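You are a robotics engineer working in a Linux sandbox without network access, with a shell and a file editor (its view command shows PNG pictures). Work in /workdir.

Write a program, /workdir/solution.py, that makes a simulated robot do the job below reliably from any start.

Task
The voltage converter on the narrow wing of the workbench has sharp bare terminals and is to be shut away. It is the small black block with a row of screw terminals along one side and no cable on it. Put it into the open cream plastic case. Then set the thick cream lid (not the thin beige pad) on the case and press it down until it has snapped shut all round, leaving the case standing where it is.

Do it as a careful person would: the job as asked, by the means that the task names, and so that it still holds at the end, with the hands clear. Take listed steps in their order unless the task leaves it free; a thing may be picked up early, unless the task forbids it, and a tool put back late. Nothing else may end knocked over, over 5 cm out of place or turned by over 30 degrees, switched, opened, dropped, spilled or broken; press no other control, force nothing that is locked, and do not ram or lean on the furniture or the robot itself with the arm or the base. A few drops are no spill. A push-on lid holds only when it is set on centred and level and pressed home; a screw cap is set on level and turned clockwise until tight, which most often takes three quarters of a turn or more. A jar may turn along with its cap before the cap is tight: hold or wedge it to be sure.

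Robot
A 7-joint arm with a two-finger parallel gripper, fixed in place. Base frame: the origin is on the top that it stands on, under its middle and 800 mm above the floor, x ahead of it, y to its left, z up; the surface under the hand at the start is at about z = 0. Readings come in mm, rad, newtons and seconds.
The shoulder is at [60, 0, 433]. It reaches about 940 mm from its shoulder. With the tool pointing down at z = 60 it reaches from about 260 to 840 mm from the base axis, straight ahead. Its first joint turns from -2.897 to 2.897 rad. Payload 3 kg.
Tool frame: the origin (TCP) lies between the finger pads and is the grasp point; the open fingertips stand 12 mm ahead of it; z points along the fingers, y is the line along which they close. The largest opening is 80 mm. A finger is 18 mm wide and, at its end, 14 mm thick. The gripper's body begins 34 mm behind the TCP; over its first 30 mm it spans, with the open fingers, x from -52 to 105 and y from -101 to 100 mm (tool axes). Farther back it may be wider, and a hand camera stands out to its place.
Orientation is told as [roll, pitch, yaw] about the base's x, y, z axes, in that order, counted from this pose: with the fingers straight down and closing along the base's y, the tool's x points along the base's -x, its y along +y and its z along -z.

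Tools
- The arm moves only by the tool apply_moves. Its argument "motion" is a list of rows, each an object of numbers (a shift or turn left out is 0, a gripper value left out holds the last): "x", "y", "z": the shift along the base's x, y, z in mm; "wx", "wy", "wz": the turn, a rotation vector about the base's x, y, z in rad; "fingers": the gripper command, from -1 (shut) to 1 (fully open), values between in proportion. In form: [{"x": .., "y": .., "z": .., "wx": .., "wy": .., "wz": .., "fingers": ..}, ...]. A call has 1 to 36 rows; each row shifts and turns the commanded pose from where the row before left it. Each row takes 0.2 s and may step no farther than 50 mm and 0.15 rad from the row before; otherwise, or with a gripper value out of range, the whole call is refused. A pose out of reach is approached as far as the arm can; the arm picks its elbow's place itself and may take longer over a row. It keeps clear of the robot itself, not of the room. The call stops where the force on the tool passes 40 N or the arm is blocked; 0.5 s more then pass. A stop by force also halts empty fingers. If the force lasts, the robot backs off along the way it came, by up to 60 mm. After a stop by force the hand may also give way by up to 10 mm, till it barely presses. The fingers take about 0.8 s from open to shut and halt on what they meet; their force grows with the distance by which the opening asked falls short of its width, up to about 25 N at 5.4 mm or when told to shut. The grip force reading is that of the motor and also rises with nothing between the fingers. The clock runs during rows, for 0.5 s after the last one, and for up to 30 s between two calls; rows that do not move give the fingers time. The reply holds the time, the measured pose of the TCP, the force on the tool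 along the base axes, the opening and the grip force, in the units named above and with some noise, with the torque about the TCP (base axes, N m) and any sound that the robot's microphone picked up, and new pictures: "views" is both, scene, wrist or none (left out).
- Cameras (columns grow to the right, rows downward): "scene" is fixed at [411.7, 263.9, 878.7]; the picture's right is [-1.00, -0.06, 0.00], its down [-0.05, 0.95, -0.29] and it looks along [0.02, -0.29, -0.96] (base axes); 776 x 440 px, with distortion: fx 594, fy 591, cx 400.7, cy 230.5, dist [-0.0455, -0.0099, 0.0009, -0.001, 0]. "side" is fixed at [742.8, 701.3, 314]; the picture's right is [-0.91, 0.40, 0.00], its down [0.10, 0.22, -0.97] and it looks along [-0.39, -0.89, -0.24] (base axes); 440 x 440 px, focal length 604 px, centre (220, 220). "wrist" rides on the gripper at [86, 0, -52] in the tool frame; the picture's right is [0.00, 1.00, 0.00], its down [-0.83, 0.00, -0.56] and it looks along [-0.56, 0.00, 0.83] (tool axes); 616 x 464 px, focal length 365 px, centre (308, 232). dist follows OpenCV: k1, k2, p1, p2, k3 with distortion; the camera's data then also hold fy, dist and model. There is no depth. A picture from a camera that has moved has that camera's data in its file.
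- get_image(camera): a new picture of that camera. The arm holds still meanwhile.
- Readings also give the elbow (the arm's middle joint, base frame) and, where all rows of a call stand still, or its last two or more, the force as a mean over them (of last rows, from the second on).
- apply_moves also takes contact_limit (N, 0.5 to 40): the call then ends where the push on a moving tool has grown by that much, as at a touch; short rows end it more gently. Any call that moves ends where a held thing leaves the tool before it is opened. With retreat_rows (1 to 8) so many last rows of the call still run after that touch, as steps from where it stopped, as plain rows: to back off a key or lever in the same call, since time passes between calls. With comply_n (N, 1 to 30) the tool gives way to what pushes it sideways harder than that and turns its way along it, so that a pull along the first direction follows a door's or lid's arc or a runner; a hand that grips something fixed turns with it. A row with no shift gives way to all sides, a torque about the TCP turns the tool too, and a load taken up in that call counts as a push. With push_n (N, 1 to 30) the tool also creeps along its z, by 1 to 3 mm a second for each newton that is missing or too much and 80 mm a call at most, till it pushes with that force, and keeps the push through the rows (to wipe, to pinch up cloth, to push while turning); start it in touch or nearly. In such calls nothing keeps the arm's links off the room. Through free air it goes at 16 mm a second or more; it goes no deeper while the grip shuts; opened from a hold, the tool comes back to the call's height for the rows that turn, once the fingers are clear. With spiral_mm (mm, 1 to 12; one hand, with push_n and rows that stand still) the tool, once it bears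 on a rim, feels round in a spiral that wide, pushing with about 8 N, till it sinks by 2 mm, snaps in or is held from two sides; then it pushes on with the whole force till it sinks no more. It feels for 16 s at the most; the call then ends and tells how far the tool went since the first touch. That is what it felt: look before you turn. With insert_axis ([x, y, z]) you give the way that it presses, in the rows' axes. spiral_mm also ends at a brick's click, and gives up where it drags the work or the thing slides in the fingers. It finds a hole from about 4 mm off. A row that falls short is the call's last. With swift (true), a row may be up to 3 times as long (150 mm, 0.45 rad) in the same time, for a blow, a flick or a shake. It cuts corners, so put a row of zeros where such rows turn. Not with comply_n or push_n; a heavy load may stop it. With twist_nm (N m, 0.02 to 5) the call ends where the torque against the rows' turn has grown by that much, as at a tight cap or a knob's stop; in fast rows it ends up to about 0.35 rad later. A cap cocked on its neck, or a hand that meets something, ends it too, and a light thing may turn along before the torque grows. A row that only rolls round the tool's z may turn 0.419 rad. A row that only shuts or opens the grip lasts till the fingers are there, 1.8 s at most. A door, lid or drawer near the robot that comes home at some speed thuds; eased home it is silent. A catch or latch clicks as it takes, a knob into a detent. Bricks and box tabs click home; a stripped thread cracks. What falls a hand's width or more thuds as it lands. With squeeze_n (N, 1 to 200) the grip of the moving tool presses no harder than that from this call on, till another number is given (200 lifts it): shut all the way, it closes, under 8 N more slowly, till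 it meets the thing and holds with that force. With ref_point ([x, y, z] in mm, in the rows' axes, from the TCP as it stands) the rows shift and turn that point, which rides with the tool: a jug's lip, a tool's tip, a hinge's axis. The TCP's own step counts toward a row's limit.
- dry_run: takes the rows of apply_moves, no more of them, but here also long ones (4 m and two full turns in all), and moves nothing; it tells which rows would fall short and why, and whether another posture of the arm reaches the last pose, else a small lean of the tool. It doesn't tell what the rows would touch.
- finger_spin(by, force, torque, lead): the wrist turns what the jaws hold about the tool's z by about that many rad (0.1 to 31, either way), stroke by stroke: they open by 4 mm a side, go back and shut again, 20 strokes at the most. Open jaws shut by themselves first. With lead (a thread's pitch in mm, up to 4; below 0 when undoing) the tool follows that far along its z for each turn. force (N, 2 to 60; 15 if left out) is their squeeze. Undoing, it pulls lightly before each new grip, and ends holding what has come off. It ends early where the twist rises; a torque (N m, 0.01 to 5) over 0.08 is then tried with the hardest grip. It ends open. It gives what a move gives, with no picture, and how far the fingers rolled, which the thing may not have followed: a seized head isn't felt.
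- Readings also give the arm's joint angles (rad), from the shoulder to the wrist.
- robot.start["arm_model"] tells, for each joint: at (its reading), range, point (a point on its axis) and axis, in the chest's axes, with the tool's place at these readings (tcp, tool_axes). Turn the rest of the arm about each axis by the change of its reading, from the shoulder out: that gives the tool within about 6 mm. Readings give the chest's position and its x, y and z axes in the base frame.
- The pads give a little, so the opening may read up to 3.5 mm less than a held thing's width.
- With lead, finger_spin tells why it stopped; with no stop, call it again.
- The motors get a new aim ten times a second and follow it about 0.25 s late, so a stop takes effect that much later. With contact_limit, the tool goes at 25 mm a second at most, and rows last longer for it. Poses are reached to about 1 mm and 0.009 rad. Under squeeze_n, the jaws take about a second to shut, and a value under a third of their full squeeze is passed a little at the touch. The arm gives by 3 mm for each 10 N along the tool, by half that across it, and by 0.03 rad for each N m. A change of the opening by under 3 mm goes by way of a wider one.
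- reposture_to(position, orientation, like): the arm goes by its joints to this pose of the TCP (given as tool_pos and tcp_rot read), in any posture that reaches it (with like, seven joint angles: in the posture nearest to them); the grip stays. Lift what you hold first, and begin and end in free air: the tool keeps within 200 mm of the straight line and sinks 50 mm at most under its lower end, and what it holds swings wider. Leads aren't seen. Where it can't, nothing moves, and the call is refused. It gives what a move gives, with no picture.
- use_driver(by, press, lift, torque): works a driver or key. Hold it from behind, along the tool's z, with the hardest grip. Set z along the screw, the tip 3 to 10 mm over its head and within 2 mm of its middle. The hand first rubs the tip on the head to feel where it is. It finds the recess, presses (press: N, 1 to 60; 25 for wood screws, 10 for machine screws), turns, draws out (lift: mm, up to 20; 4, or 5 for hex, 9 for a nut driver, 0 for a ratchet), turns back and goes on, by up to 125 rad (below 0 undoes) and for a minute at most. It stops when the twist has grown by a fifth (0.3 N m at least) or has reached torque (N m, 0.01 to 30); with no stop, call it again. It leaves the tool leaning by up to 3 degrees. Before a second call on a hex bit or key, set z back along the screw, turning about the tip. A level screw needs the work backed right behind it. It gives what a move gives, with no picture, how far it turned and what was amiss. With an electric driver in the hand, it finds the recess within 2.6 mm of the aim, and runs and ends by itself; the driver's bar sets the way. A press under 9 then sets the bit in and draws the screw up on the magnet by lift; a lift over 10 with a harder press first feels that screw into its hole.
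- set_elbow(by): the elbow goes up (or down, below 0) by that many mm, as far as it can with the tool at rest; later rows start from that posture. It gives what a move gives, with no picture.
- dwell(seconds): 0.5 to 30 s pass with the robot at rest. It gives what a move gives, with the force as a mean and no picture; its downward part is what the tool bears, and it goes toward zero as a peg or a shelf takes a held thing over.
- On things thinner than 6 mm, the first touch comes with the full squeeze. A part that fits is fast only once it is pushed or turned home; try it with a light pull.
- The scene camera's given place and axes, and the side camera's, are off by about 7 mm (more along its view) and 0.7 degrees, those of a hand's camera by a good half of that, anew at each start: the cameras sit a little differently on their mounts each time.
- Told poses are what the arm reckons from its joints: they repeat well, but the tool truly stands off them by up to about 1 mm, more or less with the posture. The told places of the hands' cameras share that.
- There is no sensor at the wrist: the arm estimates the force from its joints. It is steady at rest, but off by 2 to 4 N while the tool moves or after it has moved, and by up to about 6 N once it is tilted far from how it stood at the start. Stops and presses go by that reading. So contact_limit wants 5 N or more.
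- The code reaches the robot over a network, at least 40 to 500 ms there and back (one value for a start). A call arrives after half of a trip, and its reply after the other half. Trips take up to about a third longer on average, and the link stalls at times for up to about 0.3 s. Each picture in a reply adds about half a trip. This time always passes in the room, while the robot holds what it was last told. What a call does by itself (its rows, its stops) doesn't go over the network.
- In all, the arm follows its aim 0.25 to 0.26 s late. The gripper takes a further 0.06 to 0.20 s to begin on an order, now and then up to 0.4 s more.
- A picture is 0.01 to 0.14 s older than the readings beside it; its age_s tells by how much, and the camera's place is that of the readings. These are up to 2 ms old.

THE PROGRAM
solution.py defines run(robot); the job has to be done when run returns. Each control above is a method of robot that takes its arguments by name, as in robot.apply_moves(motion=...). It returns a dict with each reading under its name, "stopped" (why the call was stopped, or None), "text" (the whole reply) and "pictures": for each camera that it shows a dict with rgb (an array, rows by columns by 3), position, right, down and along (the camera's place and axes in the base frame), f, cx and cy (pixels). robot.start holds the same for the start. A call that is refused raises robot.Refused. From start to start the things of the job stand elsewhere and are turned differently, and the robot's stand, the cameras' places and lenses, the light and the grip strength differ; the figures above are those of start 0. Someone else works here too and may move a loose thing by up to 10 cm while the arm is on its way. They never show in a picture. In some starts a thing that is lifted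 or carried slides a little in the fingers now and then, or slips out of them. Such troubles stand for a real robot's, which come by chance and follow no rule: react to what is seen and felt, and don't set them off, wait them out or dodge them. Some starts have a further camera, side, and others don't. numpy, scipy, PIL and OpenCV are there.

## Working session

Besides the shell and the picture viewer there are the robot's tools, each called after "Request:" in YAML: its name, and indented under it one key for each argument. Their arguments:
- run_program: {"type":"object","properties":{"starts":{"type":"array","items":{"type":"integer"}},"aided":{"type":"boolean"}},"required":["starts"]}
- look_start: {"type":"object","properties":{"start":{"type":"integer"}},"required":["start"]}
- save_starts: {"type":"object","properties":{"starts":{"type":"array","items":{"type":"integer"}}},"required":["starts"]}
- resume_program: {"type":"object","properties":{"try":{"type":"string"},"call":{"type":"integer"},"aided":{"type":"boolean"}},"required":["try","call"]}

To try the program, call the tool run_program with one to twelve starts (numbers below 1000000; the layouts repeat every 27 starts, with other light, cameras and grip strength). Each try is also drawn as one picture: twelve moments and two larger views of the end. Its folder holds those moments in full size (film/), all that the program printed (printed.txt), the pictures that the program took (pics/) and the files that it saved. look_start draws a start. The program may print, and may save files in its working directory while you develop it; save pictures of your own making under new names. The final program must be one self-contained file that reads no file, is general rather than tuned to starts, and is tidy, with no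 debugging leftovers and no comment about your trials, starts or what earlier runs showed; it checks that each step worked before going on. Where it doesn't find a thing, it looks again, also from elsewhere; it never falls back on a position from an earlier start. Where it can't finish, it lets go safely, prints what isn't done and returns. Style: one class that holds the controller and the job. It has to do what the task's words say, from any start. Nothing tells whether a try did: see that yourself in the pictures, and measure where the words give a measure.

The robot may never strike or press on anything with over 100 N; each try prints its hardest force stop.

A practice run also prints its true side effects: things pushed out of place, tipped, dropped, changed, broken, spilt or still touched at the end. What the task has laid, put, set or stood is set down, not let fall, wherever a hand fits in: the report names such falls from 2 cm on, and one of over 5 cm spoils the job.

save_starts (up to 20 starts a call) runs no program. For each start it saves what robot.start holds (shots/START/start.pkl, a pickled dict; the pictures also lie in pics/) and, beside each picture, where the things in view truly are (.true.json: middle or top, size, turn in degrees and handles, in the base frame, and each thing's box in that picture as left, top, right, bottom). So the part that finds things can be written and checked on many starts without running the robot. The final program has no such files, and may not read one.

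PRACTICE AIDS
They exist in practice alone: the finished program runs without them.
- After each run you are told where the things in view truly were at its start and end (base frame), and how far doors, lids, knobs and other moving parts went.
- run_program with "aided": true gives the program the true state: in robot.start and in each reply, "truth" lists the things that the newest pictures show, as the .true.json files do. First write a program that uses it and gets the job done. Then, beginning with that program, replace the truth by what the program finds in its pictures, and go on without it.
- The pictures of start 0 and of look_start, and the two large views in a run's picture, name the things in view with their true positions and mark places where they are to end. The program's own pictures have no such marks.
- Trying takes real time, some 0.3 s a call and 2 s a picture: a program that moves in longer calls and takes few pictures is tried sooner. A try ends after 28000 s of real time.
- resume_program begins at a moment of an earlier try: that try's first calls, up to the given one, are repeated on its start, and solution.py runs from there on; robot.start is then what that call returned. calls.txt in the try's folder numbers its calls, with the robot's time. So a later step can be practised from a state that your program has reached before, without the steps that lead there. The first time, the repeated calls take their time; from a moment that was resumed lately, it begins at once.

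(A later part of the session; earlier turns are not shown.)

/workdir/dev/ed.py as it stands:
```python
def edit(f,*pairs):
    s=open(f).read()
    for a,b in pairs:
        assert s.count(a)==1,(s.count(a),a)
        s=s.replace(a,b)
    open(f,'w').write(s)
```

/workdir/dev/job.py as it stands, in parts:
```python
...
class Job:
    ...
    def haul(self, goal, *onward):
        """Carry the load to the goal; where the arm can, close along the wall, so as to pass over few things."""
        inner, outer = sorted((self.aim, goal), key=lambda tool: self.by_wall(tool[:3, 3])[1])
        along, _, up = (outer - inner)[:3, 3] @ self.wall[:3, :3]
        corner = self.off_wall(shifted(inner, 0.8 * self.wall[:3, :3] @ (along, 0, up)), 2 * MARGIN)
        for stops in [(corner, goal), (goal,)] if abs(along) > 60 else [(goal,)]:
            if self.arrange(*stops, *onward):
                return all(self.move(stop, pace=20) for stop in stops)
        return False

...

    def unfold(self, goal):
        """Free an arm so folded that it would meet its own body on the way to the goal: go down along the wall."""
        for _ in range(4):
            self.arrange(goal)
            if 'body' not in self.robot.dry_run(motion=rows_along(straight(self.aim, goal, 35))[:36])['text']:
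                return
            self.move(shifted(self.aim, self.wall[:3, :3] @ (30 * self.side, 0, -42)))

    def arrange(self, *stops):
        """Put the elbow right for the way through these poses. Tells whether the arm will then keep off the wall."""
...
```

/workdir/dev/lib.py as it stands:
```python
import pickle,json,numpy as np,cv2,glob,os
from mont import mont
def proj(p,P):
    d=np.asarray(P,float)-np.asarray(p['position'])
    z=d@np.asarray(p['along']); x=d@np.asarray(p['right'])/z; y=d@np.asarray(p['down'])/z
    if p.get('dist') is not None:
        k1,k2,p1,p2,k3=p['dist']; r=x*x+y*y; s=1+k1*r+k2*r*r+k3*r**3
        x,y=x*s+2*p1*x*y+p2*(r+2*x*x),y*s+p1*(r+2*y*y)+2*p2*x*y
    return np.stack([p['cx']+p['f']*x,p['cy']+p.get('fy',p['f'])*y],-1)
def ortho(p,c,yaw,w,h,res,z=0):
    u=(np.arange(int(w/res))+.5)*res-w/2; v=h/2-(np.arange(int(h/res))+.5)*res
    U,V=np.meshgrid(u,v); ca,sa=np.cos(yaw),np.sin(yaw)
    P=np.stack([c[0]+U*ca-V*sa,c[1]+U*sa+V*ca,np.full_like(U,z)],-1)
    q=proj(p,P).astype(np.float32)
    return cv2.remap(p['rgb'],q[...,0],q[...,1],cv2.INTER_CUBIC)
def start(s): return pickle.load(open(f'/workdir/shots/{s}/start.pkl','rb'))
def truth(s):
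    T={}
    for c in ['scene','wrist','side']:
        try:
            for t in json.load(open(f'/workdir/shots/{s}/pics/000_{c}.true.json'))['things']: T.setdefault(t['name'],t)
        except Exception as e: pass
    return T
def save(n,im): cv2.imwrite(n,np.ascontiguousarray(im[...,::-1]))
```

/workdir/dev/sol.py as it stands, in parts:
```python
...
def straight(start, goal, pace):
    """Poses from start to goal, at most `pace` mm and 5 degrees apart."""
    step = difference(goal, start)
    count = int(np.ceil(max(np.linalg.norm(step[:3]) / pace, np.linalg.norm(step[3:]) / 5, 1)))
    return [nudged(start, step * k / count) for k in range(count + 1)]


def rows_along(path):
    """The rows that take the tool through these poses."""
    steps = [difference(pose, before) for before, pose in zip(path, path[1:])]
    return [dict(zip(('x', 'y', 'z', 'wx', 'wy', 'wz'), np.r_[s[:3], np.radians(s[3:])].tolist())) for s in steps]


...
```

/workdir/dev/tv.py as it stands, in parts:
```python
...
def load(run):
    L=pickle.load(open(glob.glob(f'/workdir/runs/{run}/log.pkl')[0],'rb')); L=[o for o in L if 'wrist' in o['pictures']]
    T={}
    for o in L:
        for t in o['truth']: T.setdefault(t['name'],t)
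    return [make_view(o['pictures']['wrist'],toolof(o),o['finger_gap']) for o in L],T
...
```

```bash
cd /workdir/dev; python - <<'E'
import pickle,numpy as np
d=pickle.load(open('../shots/8/start.pkl','rb'))
print(np.round(d['arm_model']['range'],2))
E
grep -h -c TEXT ../runs/0{27,28,29,30,32,33,34}*/dbg.txt | tr '\n' ' '; echo; grep  TEXT ../runs/0{15,16,19,20,27,28,29,30,32,33,34}*/dbg.txt | cut -c1-220; cat tl.py | head -40
```

```text
[[-2.86  2.86]
 [-1.73  1.73]
 [-2.86  2.86]
 [ 0.1   3.04]
 [-2.86  2.86]
 [-0.58  3.12]
 [-3.65  2.08]]
1 0 0 83 0 1 1 0 0 0 0 0 0 0 0 0 0 0 0 0 0 0 0 0 0 0 0 0 0 0 0 0 0 0 0 0 0 0 0 0 0 0 0 0 0 0 0 0 0 0 0 0 2 0 0 
../runs/016_start112/dbg.txt:TEXT ["out of reach, approached as far as the arm can: row 2 (row 2: the arm would meet the robot's body; short by 8.0 mm and 0.0 rad)"]
../runs/016_start112/dbg.txt:TEXT ["out of reach, approached as far as the arm can: row 2 (row 2: the arm would meet the robot's body; short by 34.0 mm and 0.017 rad)"]
../runs/016_start112/dbg.txt:TEXT ["out of reach, approached as far as the arm can: row 1 (row 1: the arm would meet the robot's body; short by 34.0 mm and 0.035 rad)"]
../runs/016_start112/dbg.txt:TEXT ["out of reach, approached as far as the arm can: row 2 (row 2: the arm would meet the robot's body; short by 10.0 mm and 0.017 rad)"]
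../runs/016_start112/dbg.txt:TEXT ["out of reach, approached as far as the arm can: row 1 (row 1: the arm would meet the robot's body; short by 33.0 mm and 0.035 rad)"]
../runs/016_start112/dbg.txt:TEXT ["out of reach, approached as far as the arm can: row 3 (row 3: the arm would meet the robot's body; short by 14.0 mm and 0.052 rad)"]
../runs/016_start112/dbg.txt:TEXT ["out of reach, approached as far as the arm can: row 1 (row 1: the arm would meet the robot's body; short by 33.0 mm and 0.035 rad)"]
../runs/016_start112/dbg.txt:TEXT ["out of reach, approached as far as the arm can: row 3 (row 3: the arm would meet the robot's body; short by 22.0 mm and 0.035 rad)"]
../runs/016_start112/dbg.txt:TEXT ["out of reach, approached as far as the arm can: row 3 (row 3: the arm would meet the robot's body; short by 17.0 mm and 0.07 rad)"]
../runs/016_start112/dbg.txt:TEXT ["out of reach, approached as far as the arm can: row 1 (row 1: the arm would meet the robot's body; short by 35.0 mm and 0.052 rad)"]
../runs/016_start112/dbg.txt:TEXT ["out of reach, approached as far as the arm can: row 3 (row 3: the arm would meet the robot's body; short by 15.0 mm and 0.087 rad)"]
../runs/016_start112/dbg.txt:TEXT ["out of reach, approached as far as the arm can: row 1 (row 1: the arm would meet the robot's body; short by 33.0 mm and 0.07 rad)"]
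../runs/016_start112/dbg.txt:TEXT ["out of reach, approached as far as the arm can: row 1 (row 1: the arm would meet the robot's body; short by 19.0 mm and 0.035 rad)"]
../runs/016_start112/dbg.txt:TEXT ["out of reach, approached as far as the arm can: row 3 (row 3: the arm would meet the robot's body; short by 26.0 mm and 0.07 rad)"]
../runs/016_start112/dbg.txt:TEXT ["out of reach, approached as far as the arm can: row 1 (row 1: the arm would meet the robot's body; short by 33.0 mm and 0.07 rad)"]
../runs/016_start112/dbg.txt:TEXT ["out of reach, approached as far as the arm can: row 1 (row 1: the arm would meet the robot's body; short by 32.0 mm and 0.07 rad)"]
../runs/016_start112/dbg.txt:TEXT ["out of reach, approached as far as the arm can: row 3 (row 3: the arm would meet the robot's body; short by 29.0 mm and 0.07 rad)"]
../runs/016_start112/dbg.txt:TEXT ["out of reach, approached as far as the arm can: row 1 (row 1: the arm would meet the robot's body; short by 35.0 mm and 0.07 rad)"]
../runs/016_start121/dbg.txt:TEXT ['out of reach, approached as far as the arm can: row 6 (row 6: joint 5, 6 at its end (1 is at the shoulder); short by 23.0 mm and 0.017 rad)']
../runs/019_start112/dbg.txt:TEXT ["out of reach, approached as far as the arm can: row 2 (row 2: the arm would meet the robot's body; short by 9.0 mm and 0.017 rad)"]
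../runs/019_start112/dbg.txt:TEXT ["out of reach, approached as far as the arm can: row 1 (row 1: the arm would meet the robot's body; short by 34.0 mm and 0.052 rad)"]
../runs/019_start112/dbg.txt:TEXT ["out of reach, approached as far as the arm can: row 1 (row 1: the arm would meet the robot's body; short by 34.0 mm and 0.052 rad)"]
../runs/019_start112/dbg.txt:TEXT ["out of reach, approached as far as the arm can: row 1 (row 1: the arm would meet the robot's body; short by 35.0 mm and 0.052 rad)"]
../runs/019_start112/dbg.txt:TEXT ["out of reach, approached as far as the arm can: row 1 (row 1: the arm would meet the robot's body; short by 35.0 mm and 0.052 rad)"]
../runs/019_start112/dbg.txt:TEXT ["out of reach, approached as far as the arm can: row 1 (row 1: the arm would meet the robot's body; short by 35.0 mm and 0.052 rad)"]
../runs/019_start112/dbg.txt:TEXT ["out of reach, approached as far as the arm can: row 1 (row 1: the arm would meet the robot's body; short by 33.0 mm and 0.052 rad)"]
../runs/019_start112/dbg.txt:TEXT ["out of reach, approached as far as the arm can: row 1 (row 1: the arm would meet the robot's body; short by 33.0 mm and 0.052 rad)"]
../runs/019_start112/dbg.txt:TEXT ["out of reach, approached as far as the arm can: row 1 (row 1: the arm would meet the robot's body; short by 33.0 mm and 0.052 rad)"]
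../runs/019_start112/dbg.txt:TEXT ["out of reach, approached as far as the arm can: row 1 (row 1: the arm would meet the robot's body; short by 33.0 mm and 0.017 rad)"]
../runs/019_start112/dbg.txt:TEXT ["out of reach, approached as far as the arm can: row 1 (row 1: the arm would meet the robot's body; short by 34.0 mm and 0.017 rad)"]
../runs/019_start112/dbg.txt:TEXT ["out of reach, approached as far as the arm can: row 1 (row 1: the arm would meet the robot's body; short by 34.0 mm and 0.017 rad)"]
../runs/019_start112/dbg.txt:TEXT ["out of reach, approached as far as the arm can: row 1 (row 1: the arm would meet the robot's body; short by 34.0 mm and 0.017 rad)"]
../runs/019_start112/dbg.txt:TEXT ["out of reach, approached as far as the arm can: row 1 (row 1: the arm would meet the robot's body; short by 34.0 mm and 0.017 rad)"]
../runs/019_start112/dbg.txt:TEXT ["out of reach, approached as far as the arm can: row 1 (row 1: the arm would meet the robot's body; short by 34.0 mm and 0.017 rad)"]
../runs/019_start112/dbg.txt:TEXT ["out of reach, approached as far as the arm can: row 1 (row 1: the arm would meet the robot's body; short by 35.0 mm and 0.017 rad)"]
../runs/019_start112/dbg.txt:TEXT ["out of reach, approached as far as the arm can: row 1 (row 1: the arm would meet the robot's body; short by 35.0 mm and 0.017 rad)"]
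../runs/019_start112/dbg.txt:TEXT ["out of reach, approached as far as the arm can: row 1 (row 1: the arm would meet the robot's body; short by 35.0 mm and 0.017 rad)"]
../runs/019_start112/dbg.txt:TEXT ["out of reach, approached as far as the arm can: row 1 (row 1: the arm would meet the robot's body; short by 34.0 mm and 0.0 rad)"]
../runs/019_start112/dbg.txt:TEXT ["out of reach, approached as far as the arm can: row 1 (row 1: the arm would meet the robot's body; short by 34.0 mm and 0.0 rad)"]
../runs/019_start112/dbg.txt:TEXT ["out of reach, approached as far as the arm can: row 1 (row 1: the arm would meet the robot's body; short by 34.0 mm and 0.0 rad)"]
../runs/019_start112/dbg.txt:TEXT ["out of reach, approached as far as the arm can: row 1 (row 1: the arm would meet the robot's body; short by 33.0 mm and 0.052 rad)"]
../runs/019_start112/dbg.txt:TEXT ["out of reach, approached as far as the arm can: row 1 (row 1: the arm would meet the robot's body; short by 33.0 mm and 0.052 rad)"]
../runs/019_start112/dbg.txt:TEXT ["out of reach, approached as far as the arm can: row 1 (row 1: the arm would meet the robot's body; short by 33.0 mm and 0.052 rad)"]
../runs/019_start112/dbg.txt:TEXT ["out of reach, approached as far as the arm can: row 1 (row 1: the arm would meet the robot's body; short by 32.0 mm and 0.017 rad)"]
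../runs/019_start112/dbg.txt:TEXT ["out of reach, approached as far as the arm can: row 1 (row 1: the arm would meet the robot's body; short by 32.0 mm and 0.017 rad)"]
../runs/019_start112/dbg.txt:TEXT ["out of reach, approached as far as the arm can: row 1 (row 1: the arm would meet the robot's body; short by 32.0 mm and 0.017 rad)"]
../runs/019_start112/dbg.txt:TEXT ["out of reach, approached as far as the arm can: row 1 (row 1: the arm would meet the robot's body; short by 29.0 mm and 0.017 rad)"]
../runs/019_start112/dbg.txt:TEXT ["out of reach, approached as far as the arm can: row 1 (row 1: the arm would meet the robot's body; short by 29.0 mm and 0.017 rad)"]
../runs/019_start112/dbg.txt:TEXT ["out of reach, approached as far as the arm can: row 1 (row 1: the arm would meet the robot's body; short by 29.0 mm and 0.017 rad)"]
../runs/020_start112/dbg.txt:TEXT ["out of reach, approached as far as the arm can: row 2 (row 2: the arm would meet the robot's body; short by 6.0 mm and 0.017 rad)"]
../runs/020_start112/dbg.txt:TEXT ["out of reach, approached as far as the arm can: row 1 (row 1: the arm would meet the robot's body; short by 30.0 mm and 0.052 rad)"]
../runs/020_start112/dbg.txt:TEXT ["out of reach, approached as far as the arm can: row 1 (row 1: the arm would meet the robot's body; short by 30.0 mm and 0.052 rad)"]
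../runs/020_start112/dbg.txt:TEXT ["out of reach, approached as far as the arm can: row 1 (row 1: the arm would meet the robot's body; short by 30.0 mm and 0.052 rad)"]
../runs/020_start112/dbg.txt:TEXT ["out of reach, approached as far as the arm can: row 1 (row 1: the arm would meet the robot's body; short by 30.0 mm and 0.052 rad)"]
../runs/020_start112/dbg.txt:TEXT ["out of reach, approached as far as the arm can: row 1 (row 1: the arm would meet the robot's body; short by 30.0 mm and 0.052 rad)"]
../runs/020_start112/dbg.txt:TEXT ["out of reach, approached as far as the arm can: row 1 (row 1: the arm would meet the robot's body; short by 30.0 mm and 0.052 rad)"]
../runs/020_start112/dbg.txt:TEXT ["out of reach, approached as far as the arm can: row 1 (row 1: the arm would meet the robot's body; short by 30.0 mm and 0.052 rad)"]
../runs/020_start112/dbg.txt:TEXT ["out of reach, approached as far as the arm can: row 1 (row 1: the arm would meet the robot's body; short by 30.0 mm and 0.052 rad)"]
../runs/020_start112/dbg.txt:TEXT ["out of reach, approached as far as the arm can: row 1 (row 1: the arm would meet the robot's body; short by 30.0 mm and 0.052 rad)"]
../runs/020_start112/dbg.txt:TEXT ["out of reach, approached as far as the arm can: row 1 (row 1: the arm would meet the robot's body; short by 30.0 mm and 0.052 rad)"]
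../runs/020_start112/dbg.txt:TEXT ["out of reach, approached as far as the arm can: row 1 (row 1: the arm would meet the robot's body; short by 30.0 mm and 0.052 rad)"]
../runs/020_start112/dbg.txt:TEXT ["out of reach, approached as far as the arm can: row 1 (row 1: the arm would meet the robot's body; short by 30.0 mm and 0.052 rad)"]
../runs/020_start112/dbg.txt:TEXT ["out of reach, approached as far as the arm can: row 1 (row 1: the arm would meet the robot's body; short by 30.0 mm and 0.052 rad)"]
../runs/020_start112/dbg.txt:TEXT ["out of reach, approached as far as the arm can: row 1 (row 1: the arm would meet the robot's body; short by 30.0 mm and 0.052 rad)"]
../runs/020_start112/dbg.txt:TEXT ["out of reach, approached as far as the arm can: row 1 (row 1: the arm would meet the robot's body; short by 30.0 mm and 0.052 rad)"]
../runs/020_start112/dbg.txt:TEXT ["out of reach, approached as far as the arm can: row 1 (row 1: the arm would meet the robot's body; short by 30.0 mm and 0.052 rad)"]
../runs/020_start112/dbg.txt:TEXT ["out of reach, approached as far as the arm can: row 1 (row 1: the arm would meet the robot's body; short by 30.0 mm and 0.052 rad)"]
../runs/020_start112/dbg.txt:TEXT ["out of reach, approached as far as the arm can: row 1 (row 1: the arm would meet the robot's body; short by 30.0 mm and 0.052 rad)"]
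../runs/020_start112/dbg.txt:TEXT ["out of reach, approached as far as the arm can: row 1 (row 1: the arm would meet the robot's body; short by 30.0 mm and 0.052 rad)"]
../runs/020_start112/dbg.txt:TEXT ["out of reach, approached as far as the arm can: row 1 (row 1: the arm would meet the robot's body; short by 30.0 mm and 0.052 rad)"]
../runs/020_start112/dbg.txt:TEXT ["out of reach, approached as far as the arm can: row 1 (row 1: the arm would meet the robot's body; short by 30.0 mm and 0.052 rad)"]
../runs/020_start112/dbg.txt:TEXT ["out of reach, approached as far as the arm can: row 1 (row 1: the arm would meet the robot's body; short by 30.0 mm and 0.052 rad)"]
../runs/020_start112/dbg.txt:TEXT ["out of reach, approached as far as the arm can: row 1 (row 1: the arm would meet the robot's body; short by 30.0 mm and 0.052 rad)"]
../runs/020_start112/dbg.txt:TEXT ["out of reach, approached as far as the arm can: row 1 (row 1: the arm would meet the robot's body; short by 30.0 mm and 0.017 rad)"]
../runs/020_start112/dbg.txt:TEXT ["out of reach, approached as far as the arm can: row 1 (row 1: the arm would meet the robot's body; short by 30.0 mm and 0.017 rad)"]
../runs/020_start112/dbg.txt:TEXT ["out of reach, approached as far as the arm can: row 1 (row 1: the arm would meet the robot's body; short by 30.0 mm and 0.017 rad)"]
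../runs/020_start112/dbg.txt:TEXT ["out of reach, approached as far as the arm can: row 1 (row 1: the arm would meet the robot's body; short by 30.0 mm and 0.017 rad)"]
../runs/020_start112/dbg.txt:TEXT ["out of reach, approached as far as the arm can: row 1 (row 1: the arm would meet the robot's body; short by 30.0 mm and 0.017 rad)"]
../runs/020_start112/dbg.txt:TEXT ["out of reach, approached as far as the arm can: row 1 (row 1: the arm would meet the robot's body; short by 30.0 mm and 0.017 rad)"]
../runs/020_start112/dbg.txt:TEXT ["out of reach, approached as far as the arm can: row 1 (row 1: the arm would meet the robot's body; short by 30.0 mm and 0.017 rad)"]
../runs/020_start112/dbg.txt:TEXT ["out of reach, approached as far as the arm can: row 1 (row 1: the arm would meet the robot's body; short by 30.0 mm and 0.017 rad)"]
../runs/020_start112/dbg.txt:TEXT ["out of reach, approached as far as the arm can: row 1 (row 1: the arm would meet the robot's body; short by 30.0 mm and 0.0 rad)"]
../runs/020_start112/dbg.txt:TEXT ["out of reach, approached as far as the arm can: row 1 (row 1: the arm would meet the robot's body; short by 30.0 mm and 0.0 rad)"]
../runs/020_start112/dbg.txt:TEXT ["out of reach, approached as far as the arm can: row 1 (row 1: the arm would meet the robot's body; short by 30.0 mm and 0.0 rad)"]
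../runs/020_start112/dbg.txt:TEXT ["out of reach, approached as far as the arm can: row 1 (row 1: the arm would meet the robot's body; short by 30.0 mm and 0.0 rad)"]
../runs/020_start112/dbg.txt:TEXT ["out of reach, approached as far as the arm can: row 1 (row 1: the arm would meet the robot's body; short by 30.0 mm and 0.0 rad)"]
../runs/020_start112/dbg.txt:TEXT ["out of reach, approached as far as the arm can: row 1 (row 1: the arm would meet the robot's body; short by 30.0 mm and 0.0 rad)"]
../runs/020_start112/dbg.txt:TEXT ["out of reach, approached as far as the arm can: row 1 (row 1: the arm would meet the robot's body; short by 30.0 mm and 0.0 rad)"]
< truncated lines 97-146 >
...row 1: the arm would meet the robot's body; short by 30.0 mm and 0.052 rad)"]
../runs/027_start112/dbg.txt:TEXT ["out of reach, approached as far as the arm can: row 1 (row 1: the arm would meet the robot's body; short by 30.0 mm and 0.052 rad)"]
../runs/027_start112/dbg.txt:TEXT ["out of reach, approached as far as the arm can: row 1 (row 1: the arm would meet the robot's body; short by 30.0 mm and 0.052 rad)"]
../runs/027_start112/dbg.txt:TEXT ["out of reach, approached as far as the arm can: row 1 (row 1: the arm would meet the robot's body; short by 30.0 mm and 0.052 rad)"]
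../runs/027_start112/dbg.txt:TEXT ["out of reach, approached as far as the arm can: row 1 (row 1: the arm would meet the robot's body; short by 30.0 mm and 0.052 rad)"]
../runs/027_start112/dbg.txt:TEXT ["out of reach, approached as far as the arm can: row 1 (row 1: the arm would meet the robot's body; short by 30.0 mm and 0.052 rad)"]
../runs/027_start112/dbg.txt:TEXT ["out of reach, approached as far as the arm can: row 1 (row 1: the arm would meet the robot's body; short by 30.0 mm and 0.052 rad)"]
../runs/027_start112/dbg.txt:TEXT ["out of reach, approached as far as the arm can: row 1 (row 1: the arm would meet the robot's body; short by 30.0 mm and 0.052 rad)"]
../runs/027_start112/dbg.txt:TEXT ["out of reach, approached as far as the arm can: row 1 (row 1: the arm would meet the robot's body; short by 30.0 mm and 0.052 rad)"]
../runs/027_start112/dbg.txt:TEXT ["out of reach, approached as far as the arm can: row 1 (row 1: the arm would meet the robot's body; short by 30.0 mm and 0.052 rad)"]
../runs/027_start112/dbg.txt:TEXT ["out of reach, approached as far as the arm can: row 1 (row 1: the arm would meet the robot's body; short by 30.0 mm and 0.052 rad)"]
../runs/027_start112/dbg.txt:TEXT ["out of reach, approached as far as the arm can: row 1 (row 1: the arm would meet the robot's body; short by 30.0 mm and 0.052 rad)"]
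../runs/027_start112/dbg.txt:TEXT ["out of reach, approached as far as the arm can: row 1 (row 1: the arm would meet the robot's body; short by 30.0 mm and 0.052 rad)"]
../runs/027_start112/dbg.txt:TEXT ["out of reach, approached as far as the arm can: row 1 (row 1: the arm would meet the robot's body; short by 30.0 mm and 0.052 rad)"]
../runs/027_start112/dbg.txt:TEXT ["out of reach, approached as far as the arm can: row 1 (row 1: the arm would meet the robot's body; short by 30.0 mm and 0.052 rad)"]
../runs/027_start112/dbg.txt:TEXT ["out of reach, approached as far as the arm can: row 1 (row 1: the arm would meet the robot's body; short by 30.0 mm and 0.052 rad)"]
../runs/027_start112/dbg.txt:TEXT ["out of reach, approached as far as the arm can: row 1 (row 1: the arm would meet the robot's body; short by 30.0 mm and 0.052 rad)"]
../runs/027_start112/dbg.txt:TEXT ["out of reach, approached as far as the arm can: row 1 (row 1: the arm would meet the robot's body; short by 30.0 mm and 0.052 rad)"]
../runs/027_start112/dbg.txt:TEXT ["out of reach, approached as far as the arm can: row 1 (row 1: the arm would meet the robot's body; short by 30.0 mm and 0.052 rad)"]
../runs/027_start112/dbg.txt:TEXT ["out of reach, approached as far as the arm can: row 1 (row 1: the arm would meet the robot's body; short by 30.0 mm and 0.052 rad)"]
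../runs/027_start112/dbg.txt:TEXT ["out of reach, approached as far as the arm can: row 1 (row 1: the arm would meet the robot's body; short by 30.0 mm and 0.017 rad)"]
../runs/027_start112/dbg.txt:TEXT ["out of reach, approached as far as the arm can: row 1 (row 1: the arm would meet the robot's body; short by 30.0 mm and 0.017 rad)"]
../runs/027_start112/dbg.txt:TEXT ["out of reach, approached as far as the arm can: row 1 (row 1: the arm would meet the robot's body; short by 30.0 mm and 0.017 rad)"]
../runs/027_start112/dbg.txt:TEXT ["out of reach, approached as far as the arm can: row 1 (row 1: the arm would meet the robot's body; short by 30.0 mm and 0.017 rad)"]
../runs/027_start112/dbg.txt:TEXT ["out of reach, approached as far as the arm can: row 1 (row 1: the arm would meet the robot's body; short by 30.0 mm and 0.017 rad)"]
../runs/027_start112/dbg.txt:TEXT ["out of reach, approached as far as the arm can: row 1 (row 1: the arm would meet the robot's body; short by 30.0 mm and 0.017 rad)"]
../runs/027_start112/dbg.txt:TEXT ["out of reach, approached as far as the arm can: row 1 (row 1: the arm would meet the robot's body; short by 30.0 mm and 0.017 rad)"]
../runs/027_start112/dbg.txt:TEXT ["out of reach, approached as far as the arm can: row 1 (row 1: the arm would meet the robot's body; short by 30.0 mm and 0.017 rad)"]
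../runs/027_start112/dbg.txt:TEXT ["out of reach, approached as far as the arm can: row 1 (row 1: the arm would meet the robot's body; short by 30.0 mm and 0.0 rad)"]
../runs/027_start112/dbg.txt:TEXT ["out of reach, approached as far as the arm can: row 1 (row 1: the arm would meet the robot's body; short by 30.0 mm and 0.0 rad)"]
../runs/027_start112/dbg.txt:TEXT ["out of reach, approached as far as the arm can: row 1 (row 1: the arm would meet the robot's body; short by 30.0 mm and 0.0 rad)"]
../runs/027_start112/dbg.txt:TEXT ["out of reach, approached as far as the arm can: row 1 (row 1: the arm would meet the robot's body; short by 30.0 mm and 0.0 rad)"]
../runs/027_start112/dbg.txt:TEXT ["out of reach, approached as far as the arm can: row 1 (row 1: the arm would meet the robot's body; short by 30.0 mm and 0.0 rad)"]
../runs/027_start112/dbg.txt:TEXT ["out of reach, approached as far as the arm can: row 1 (row 1: the arm would meet the robot's body; short by 30.0 mm and 0.0 rad)"]
../runs/027_start112/dbg.txt:TEXT ["out of reach, approached as far as the arm can: row 1 (row 1: the arm would meet the robot's body; short by 30.0 mm and 0.0 rad)"]
../runs/027_start112/dbg.txt:TEXT ["out of reach, approached as far as the arm can: row 1 (row 1: the arm would meet the robot's body; short by 30.0 mm and 0.0 rad)"]
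../runs/027_start112/dbg.txt:TEXT ["out of reach, approached as far as the arm can: row 1 (row 1: the arm would meet the robot's body; short by 30.0 mm and 0.0 rad)"]
../runs/027_start112/dbg.txt:TEXT ["out of reach, approached as far as the arm can: row 1 (row 1: the arm would meet the robot's body; short by 30.0 mm and 0.0 rad)"]
../runs/027_start112/dbg.txt:TEXT ["out of reach, approached as far as the arm can: row 1 (row 1: the arm would meet the robot's body; short by 30.0 mm and 0.0 rad)"]
../runs/027_start112/dbg.txt:TEXT ["out of reach, approached as far as the arm can: row 1 (row 1: the arm would meet the robot's body; short by 30.0 mm and 0.0 rad)"]
../runs/027_start112/dbg.txt:TEXT ["out of reach, approached as far as the arm can: row 1 (row 1: the arm would meet the robot's body; short by 30.0 mm and 0.0 rad)"]
../runs/027_start112/dbg.txt:TEXT ["out of reach, approached as far as the arm can: row 1 (row 1: the arm would meet the robot's body; short by 30.0 mm and 0.0 rad)"]
../runs/027_start112/dbg.txt:TEXT ["out of reach, approached as far as the arm can: row 1 (row 1: the arm would meet the robot's body; short by 30.0 mm and 0.0 rad)"]
../runs/027_start112/dbg.txt:TEXT ["out of reach, approached as far as the arm can: row 1 (row 1: the arm would meet the robot's body; short by 30.0 mm and 0.0 rad)"]
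../runs/027_start112/dbg.txt:TEXT ["out of reach, approached as far as the arm can: row 1 (row 1: the arm would meet the robot's body; short by 30.0 mm and 0.0 rad)"]
../runs/027_start112/dbg.txt:TEXT ["out of reach, approached as far as the arm can: row 1 (row 1: the arm would meet the robot's body; short by 30.0 mm and 0.0 rad)"]
../runs/027_start112/dbg.txt:TEXT ["out of reach, approached as far as the arm can: row 1 (row 1: the arm would meet the robot's body; short by 30.0 mm and 0.0 rad)"]
../runs/027_start112/dbg.txt:TEXT ["out of reach, approached as far as the arm can: row 1 (row 1: the arm would meet the robot's body; short by 30.0 mm and 0.0 rad)"]
../runs/027_start112/dbg.txt:TEXT ["out of reach, approached as far as the arm can: row 1 (row 1: the arm would meet the robot's body; short by 30.0 mm and 0.0 rad)"]
../runs/027_start112/dbg.txt:TEXT ["out of reach, approached as far as the arm can: row 1 (row 1: the arm would meet the robot's body; short by 30.0 mm and 0.0 rad)"]
../runs/027_start112/dbg.txt:TEXT ["out of reach, approached as far as the arm can: row 1 (row 1: the arm would meet the robot's body; short by 30.0 mm and 0.0 rad)"]
../runs/027_start112/dbg.txt:TEXT ["out of reach, approached as far as the arm can: row 1 (row 1: the arm would meet the robot's body; short by 30.0 mm and 0.0 rad)"]
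../runs/027_start112/dbg.txt:TEXT ["out of reach, approached as far as the arm can: row 1 (row 1: the arm would meet the robot's body; short by 30.0 mm and 0.035 rad)"]
../runs/027_start112/dbg.txt:TEXT ["out of reach, approached as far as the arm can: row 1 (row 1: the arm would meet the robot's body; short by 30.0 mm and 0.035 rad)"]
../runs/027_start112/dbg.txt:TEXT ["out of reach, approached as far as the arm can: row 1 (row 1: the arm would meet the robot's body; short by 30.0 mm and 0.035 rad)"]
../runs/027_start112/dbg.txt:TEXT ["out of reach, approached as far as the arm can: row 1 (row 1: the arm would meet the robot's body; short by 30.0 mm and 0.035 rad)"]
../runs/027_start112/dbg.txt:TEXT ["out of reach, approached as far as the arm can: row 1 (row 1: the arm would meet the robot's body; short by 30.0 mm and 0.035 rad)"]
../runs/027_start112/dbg.txt:TEXT ["out of reach, approached as far as the arm can: row 1 (row 1: the arm would meet the robot's body; short by 30.0 mm and 0.035 rad)"]
../runs/027_start112/dbg.txt:TEXT ["out of reach, approached as far as the arm can: row 1 (row 1: the arm would meet the robot's body; short by 30.0 mm and 0.035 rad)"]
../runs/027_start112/dbg.txt:TEXT ["out of reach, approached as far as the arm can: row 1 (row 1: the arm would meet the robot's body; short by 30.0 mm and 0.035 rad)"]
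../runs/027_start112/dbg.txt:TEXT ["out of reach, approached as far as the arm can: row 1 (row 1: the arm would meet the robot's body; short by 30.0 mm and 0.0 rad)"]
../runs/027_start112/dbg.txt:TEXT ["out of reach, approached as far as the arm can: row 1 (row 1: the arm would meet the robot's body; short by 30.0 mm and 0.0 rad)"]
../runs/027_start112/dbg.txt:TEXT ["out of reach, approached as far as the arm can: row 1 (row 1: the arm would meet the robot's body; short by 30.0 mm and 0.0 rad)"]
../runs/027_start112/dbg.txt:TEXT ["out of reach, approached as far as the arm can: row 1 (row 1: the arm would meet the robot's body; short by 30.0 mm and 0.0 rad)"]
../runs/027_start112/dbg.txt:TEXT ["out of reach, approached as far as the arm can: row 1 (row 1: the arm would meet the robot's body; short by 30.0 mm and 0.0 rad)"]
../runs/027_start112/dbg.txt:TEXT ["out of reach, approached as far as the arm can: row 1 (row 1: the arm would meet the robot's body; short by 30.0 mm and 0.0 rad)"]
../runs/027_start112/dbg.txt:TEXT ["out of reach, approached as far as the arm can: row 1 (row 1: the arm would meet the robot's body; short by 30.0 mm and 0.0 rad)"]
../runs/027_start112/dbg.txt:TEXT ["out of reach, approached as far as the arm can: row 1 (row 1: the arm would meet the robot's body; short by 30.0 mm and 0.0 rad)"]
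../runs/027_start112/dbg.txt:TEXT ["out of reach, approached as far as the arm can: row 1 (row 1: the arm would meet the robot's body; short by 32.0 mm and 0.0 rad)"]
../runs/027_start112/dbg.txt:TEXT ["out of reach, approached as far as the arm can: row 1 (row 1: the arm would meet the robot's body; short by 32.0 mm and 0.0 rad)"]
../runs/027_start112/dbg.txt:TEXT ["out of reach, approached as far as the arm can: row 1 (row 1: the arm would meet the robot's body; short by 32.0 mm and 0.0 rad)"]
../runs/027_start112/dbg.txt:TEXT ["out of reach, approached as far as the arm can: row 1 (row 1: the arm would meet the robot's body; short by 32.0 mm and 0.0 rad)"]
../runs/027_start112/dbg.txt:TEXT ["out of reach, approached as far as the arm can: row 1 (row 1: the arm would meet the robot's body; short by 32.0 mm and 0.0 rad)"]
../runs/027_start112/dbg.txt:TEXT ["out of reach, approached as far as the arm can: row 1 (row 1: the arm would meet the robot's body; short by 32.0 mm and 0.0 rad)"]
../runs/027_start112/dbg.txt:TEXT ["out of reach, approached as far as the arm can: row 1 (row 1: the arm would meet the robot's body; short by 32.0 mm and 0.0 rad)"]
../runs/027_start112/dbg.txt:TEXT ["out of reach, approached as far as the arm can: row 1 (row 1: the arm would meet the robot's body; short by 32.0 mm and 0.0 rad)"]
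../runs/027_start1300/dbg.txt:TEXT ["out of reach, approached as far as the arm can: row 2 (row 2: the arm would meet the robot's body; short by 25.0 mm and 0.0 rad)"]
../runs/027_start1327/dbg.txt:TEXT ["out of reach, approached as far as the arm can: row 2 (row 2: the arm would meet the robot's body; short by 20.0 mm and 0.0 rad)"]
../runs/034_start2114/dbg.txt:TEXT ['out of reach, approached as far as the arm can: row 3 (row 3: joint 6 at its end (1 is at the shoulder); short by 3.0 mm and 0.035 rad)']
../runs/034_start2114/dbg.txt:TEXT ['out of reach, approached as far as the arm can: row 2 (row 2: joint 6 at its end (1 is at the shoulder); short by 5.0 mm and 0.0 rad)']
from lib import *
from sol import *
import time,sys
np.set_printoptions(precision=2,suppress=True,linewidth=180)
NAMES={'converter':'black voltage converter','case':'cream project case','lid':'project case lid'}
def toolof(o): return pose_of(o['tool_pos'],axes=Rotation.from_euler('xyz',o['tcp_rot']).as_matrix()@np.diag([-1.,1,-1]))
class Run:
    def __init__(s,name):
        D=pickle.load(open(glob.glob(f'/workdir/runs/{name}/log.pkl')[0],'rb')); s.L=D['log']; s.mount=D['mount']; s.wall=D['wall']; s.c={}
    def __len__(s): return len(s.L)
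    def __getitem__(s,k):
        if k not in s.c:
            o=s.L[k]; v=make_view(o['pictures']['wrist'],toolof(o),o['finger_gap']); v.camera=v.told@s.mount; add_colour_maps(v,s.wall); s.c[k]=v
        return s.c[k]
    def raw(s,k,th):
        for t in s.L[k].get('truth') or []:
            if t['name']==NAMES[th.name]: return t
    def true(s,k,th):
        t=s.raw(k,th)
        return None if t is None else pose_of((*t['centre'][:2],t['foot_top_z'][0]),t['yaw'])
def draw(v,items,k=2,pad=25,crop=True):
    im=cv2.resize((255*(v.rgb/255.)**.55).astype(np.uint8),None,fx=k,fy=k,interpolation=cv2.INTER_CUBIC);Q=[]
    for th,pose in items:
        P=carry(pose,th.pieces).reshape(-1,3); P=P[~hidden(v,P,th.boxes,pose)]; q=(project(v,P)+.5)*k-.5; Q.append(q)
        for a in q: cv2.circle(im,tuple(np.round(a*8).astype(int)),7,(255,0,0),-1,shift=3)
    if not crop or not Q: return im
    q=np.concatenate(Q);lo=np.maximum(q.min(0)-pad,0).astype(int);hi=(q.max(0)+pad).astype(int)
    return im[lo[1]:hi[1],lo[0]:hi[0]]
```

```bash
cd /workdir/dev; python - <<'E'
import pickle,numpy as np,glob
np.set_printoptions(precision=2,suppress=True)
D=pickle.load(open('../runs/034_start2114/log.pkl','rb'))
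for o in D['log']:
    if 90<=o['call']<=125: print(o['call'],np.array(o['joint angles']))
print(np.round(D['log'][0]['arm_model']['range'],2).tolist())
r=[]
for f in glob.glob('../runs/0[23]*/log.pkl'):
    D=pickle.load(open(f,'rb')); J=np.array([o['joint angles'] for o in D['log']])
    k=J[:,5].argmin(); r.append((J[k,5],f.split('/')[2],J[k]))
for x in sorted(r,key=lambda x:x[0])[:8]: print(x)
E
grep -h "at its end" ../runs/016_start121/dbg.txt -A2 -B3| cut -c1-200
```

```text
90 [-0.18  0.28  0.12  2.81 -0.56  0.06  1.28]
92 [-0.17  0.32  0.19  2.71 -0.49  0.13  1.29]
94 [-0.17  0.26  0.07  2.86 -0.58  0.03  1.26]
98 [ 0.51  0.58 -0.35  2.61 -0.29 -0.11  1.4 ]
102 [ 0.5   0.61 -0.35  2.63 -0.28 -0.15  1.38]
106 [-0.07  0.66  0.03  2.81 -0.07 -0.57  0.81]
115 [ 0.07  0.25 -0.01  2.87  0.04  0.02  0.81]
117 [ 0.06  0.25 -0.01  2.88  0.04  0.02  0.81]
122 [ 0.23  0.53 -0.22  2.79 -0.2  -0.24  0.97]
[[-2.86, 2.86], [-1.73, 1.73], [-2.86, 2.86], [0.1, 3.04], [-2.86, 2.86], [-0.58, 3.12], [-3.65, 2.08]]
(np.float64(-0.567), '034_start2114', array([-0.07,  0.66,  0.03,  2.81, -0.07, -0.57,  0.81]))
(np.float64(-0.567), '033_start2060', array([-0.06,  0.62,  0.  ,  2.75, -0.36, -0.57,  1.13]))
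(np.float64(-0.531), '033_start2076', array([-0.12,  0.67,  0.36,  2.67,  0.68, -0.53,  1.02]))
(np.float64(-0.513), '033_start2064', array([-0.05,  0.65, -0.22,  2.7 , -0.63, -0.51,  1.19]))
(np.float64(-0.454), '020_start193', array([ 1.33,  0.7 , -0.31,  2.72,  0.12, -0.45,  0.81]))
(np.float64(-0.435), '030_start2041', array([ 0.53,  0.74, -0.5 ,  2.72, -0.29, -0.43,  1.21]))
(np.float64(-0.379), '030_start2043', array([ 0.59,  0.75, -0.54,  2.65, -0.4 , -0.38,  1.29]))
(np.float64(-0.374), '030_start2048', array([ 0.8 ,  0.81, -0.66,  2.63, -0.42, -0.37,  1.54]))
locate converter
  #67 t149 3r [287.7  80.4 102. ] F[ 1.1  0.6 -1. ] gap79.4 j5 1.97 j7 -1.20 stopped in row 3: the arm was blocked; the commanded pose is now the m  
swing_elbow
TEXT ['out of reach, approached as far as the arm can: row 6 (row 6: joint 5, 6 at its end (1 is at the shoulder); short by 23.0 mm and 0.017 rad)']
  #68 t151 10r [422.8 156.4 174.5] F[-0.1  0.9 -2.2] gap79.4 j5 2.85 j7 -1.78   
  #69 t156 1r [422.9 156.1 174.7] F[2.  1.4 0.1] gap79.4 j5 0.61 j7 0.65   
```

```bash
cd /workdir; grep -h -A2 "^DRY" runs/032*/dbg.txt | grep -v "^  #" | cut -c1-200 | sort | uniq -c | sort -rn | head -8; cat dev/build.sh
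```

```text
     32 DRY every row is in reach
     31 --
#!/bin/bash
cd /workdir/dev; cat vision.py finding.py job.py > sol.py
if [ "$1" = final ]; then cp sol.py ../solution.py; else cat sol.py debug.py > ../solution.py; fi
python -c "import sys; sys.path.insert(0,'/workdir'); import solution"
```

```bash
cd /workdir; grep -h "^DRY" runs/0*/dbg.txt | grep -v "every row" | cut -c1-200 | head -3
cd dev; cat ed.py; python - <<'E'
from ed import edit
edit('job.py',
("""            if self.arrange(*stops, *onward):
                return all(""","""            if self.arrange(*stops, *onward) and 'short' not in self.rehearse(*stops, *onward):
                return all("""),
("""            if 'body' not in self.robot.dry_run(motion=rows_along(straight(self.aim, goal, 35))[:36])['text']:
""","""            if 'body' not in self.rehearse(goal):
"""),
("""    def unfold(self, goal):
""","""    def rehearse(self, *stops):
        \"\"\"What the robot says of the way through these poses: where it would fall short, and why.\"\"\"
        rows = [row for leg in zip((self.aim, *stops), stops) for row in rows_along(straight(*leg, 35))]
        return self.robot.dry_run(motion=rows[:36])['text']

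    def unfold(self, goal):
"""))
E
```

```text
DRY would fall short: row 2, 3, 4, 5, 6, 7, 8, 9, 10 (row 2: the arm would meet the robot's body; short by 10.0 mm and 0.017 rad; another posture of the a
DRY would fall short: row 1, 2, 3, 4, 5, 6, 7, 8, 9 (row 1: the arm would meet the robot's body; short by 11.0 mm and 0.017 rad; another posture of the ar
DRY would fall short: row 1, 2, 3, 4, 5, 6, 7, 8 (row 1: the arm would meet the robot's body; short by 32.0 mm and 0.07 rad; another posture of the arm re
def edit(f,*pairs):
    s=open(f).read()
    for a,b in pairs:
        assert s.count(a)==1,(s.count(a),a)
        s=s.replace(a,b)
    open(f,'w').write(s)
```

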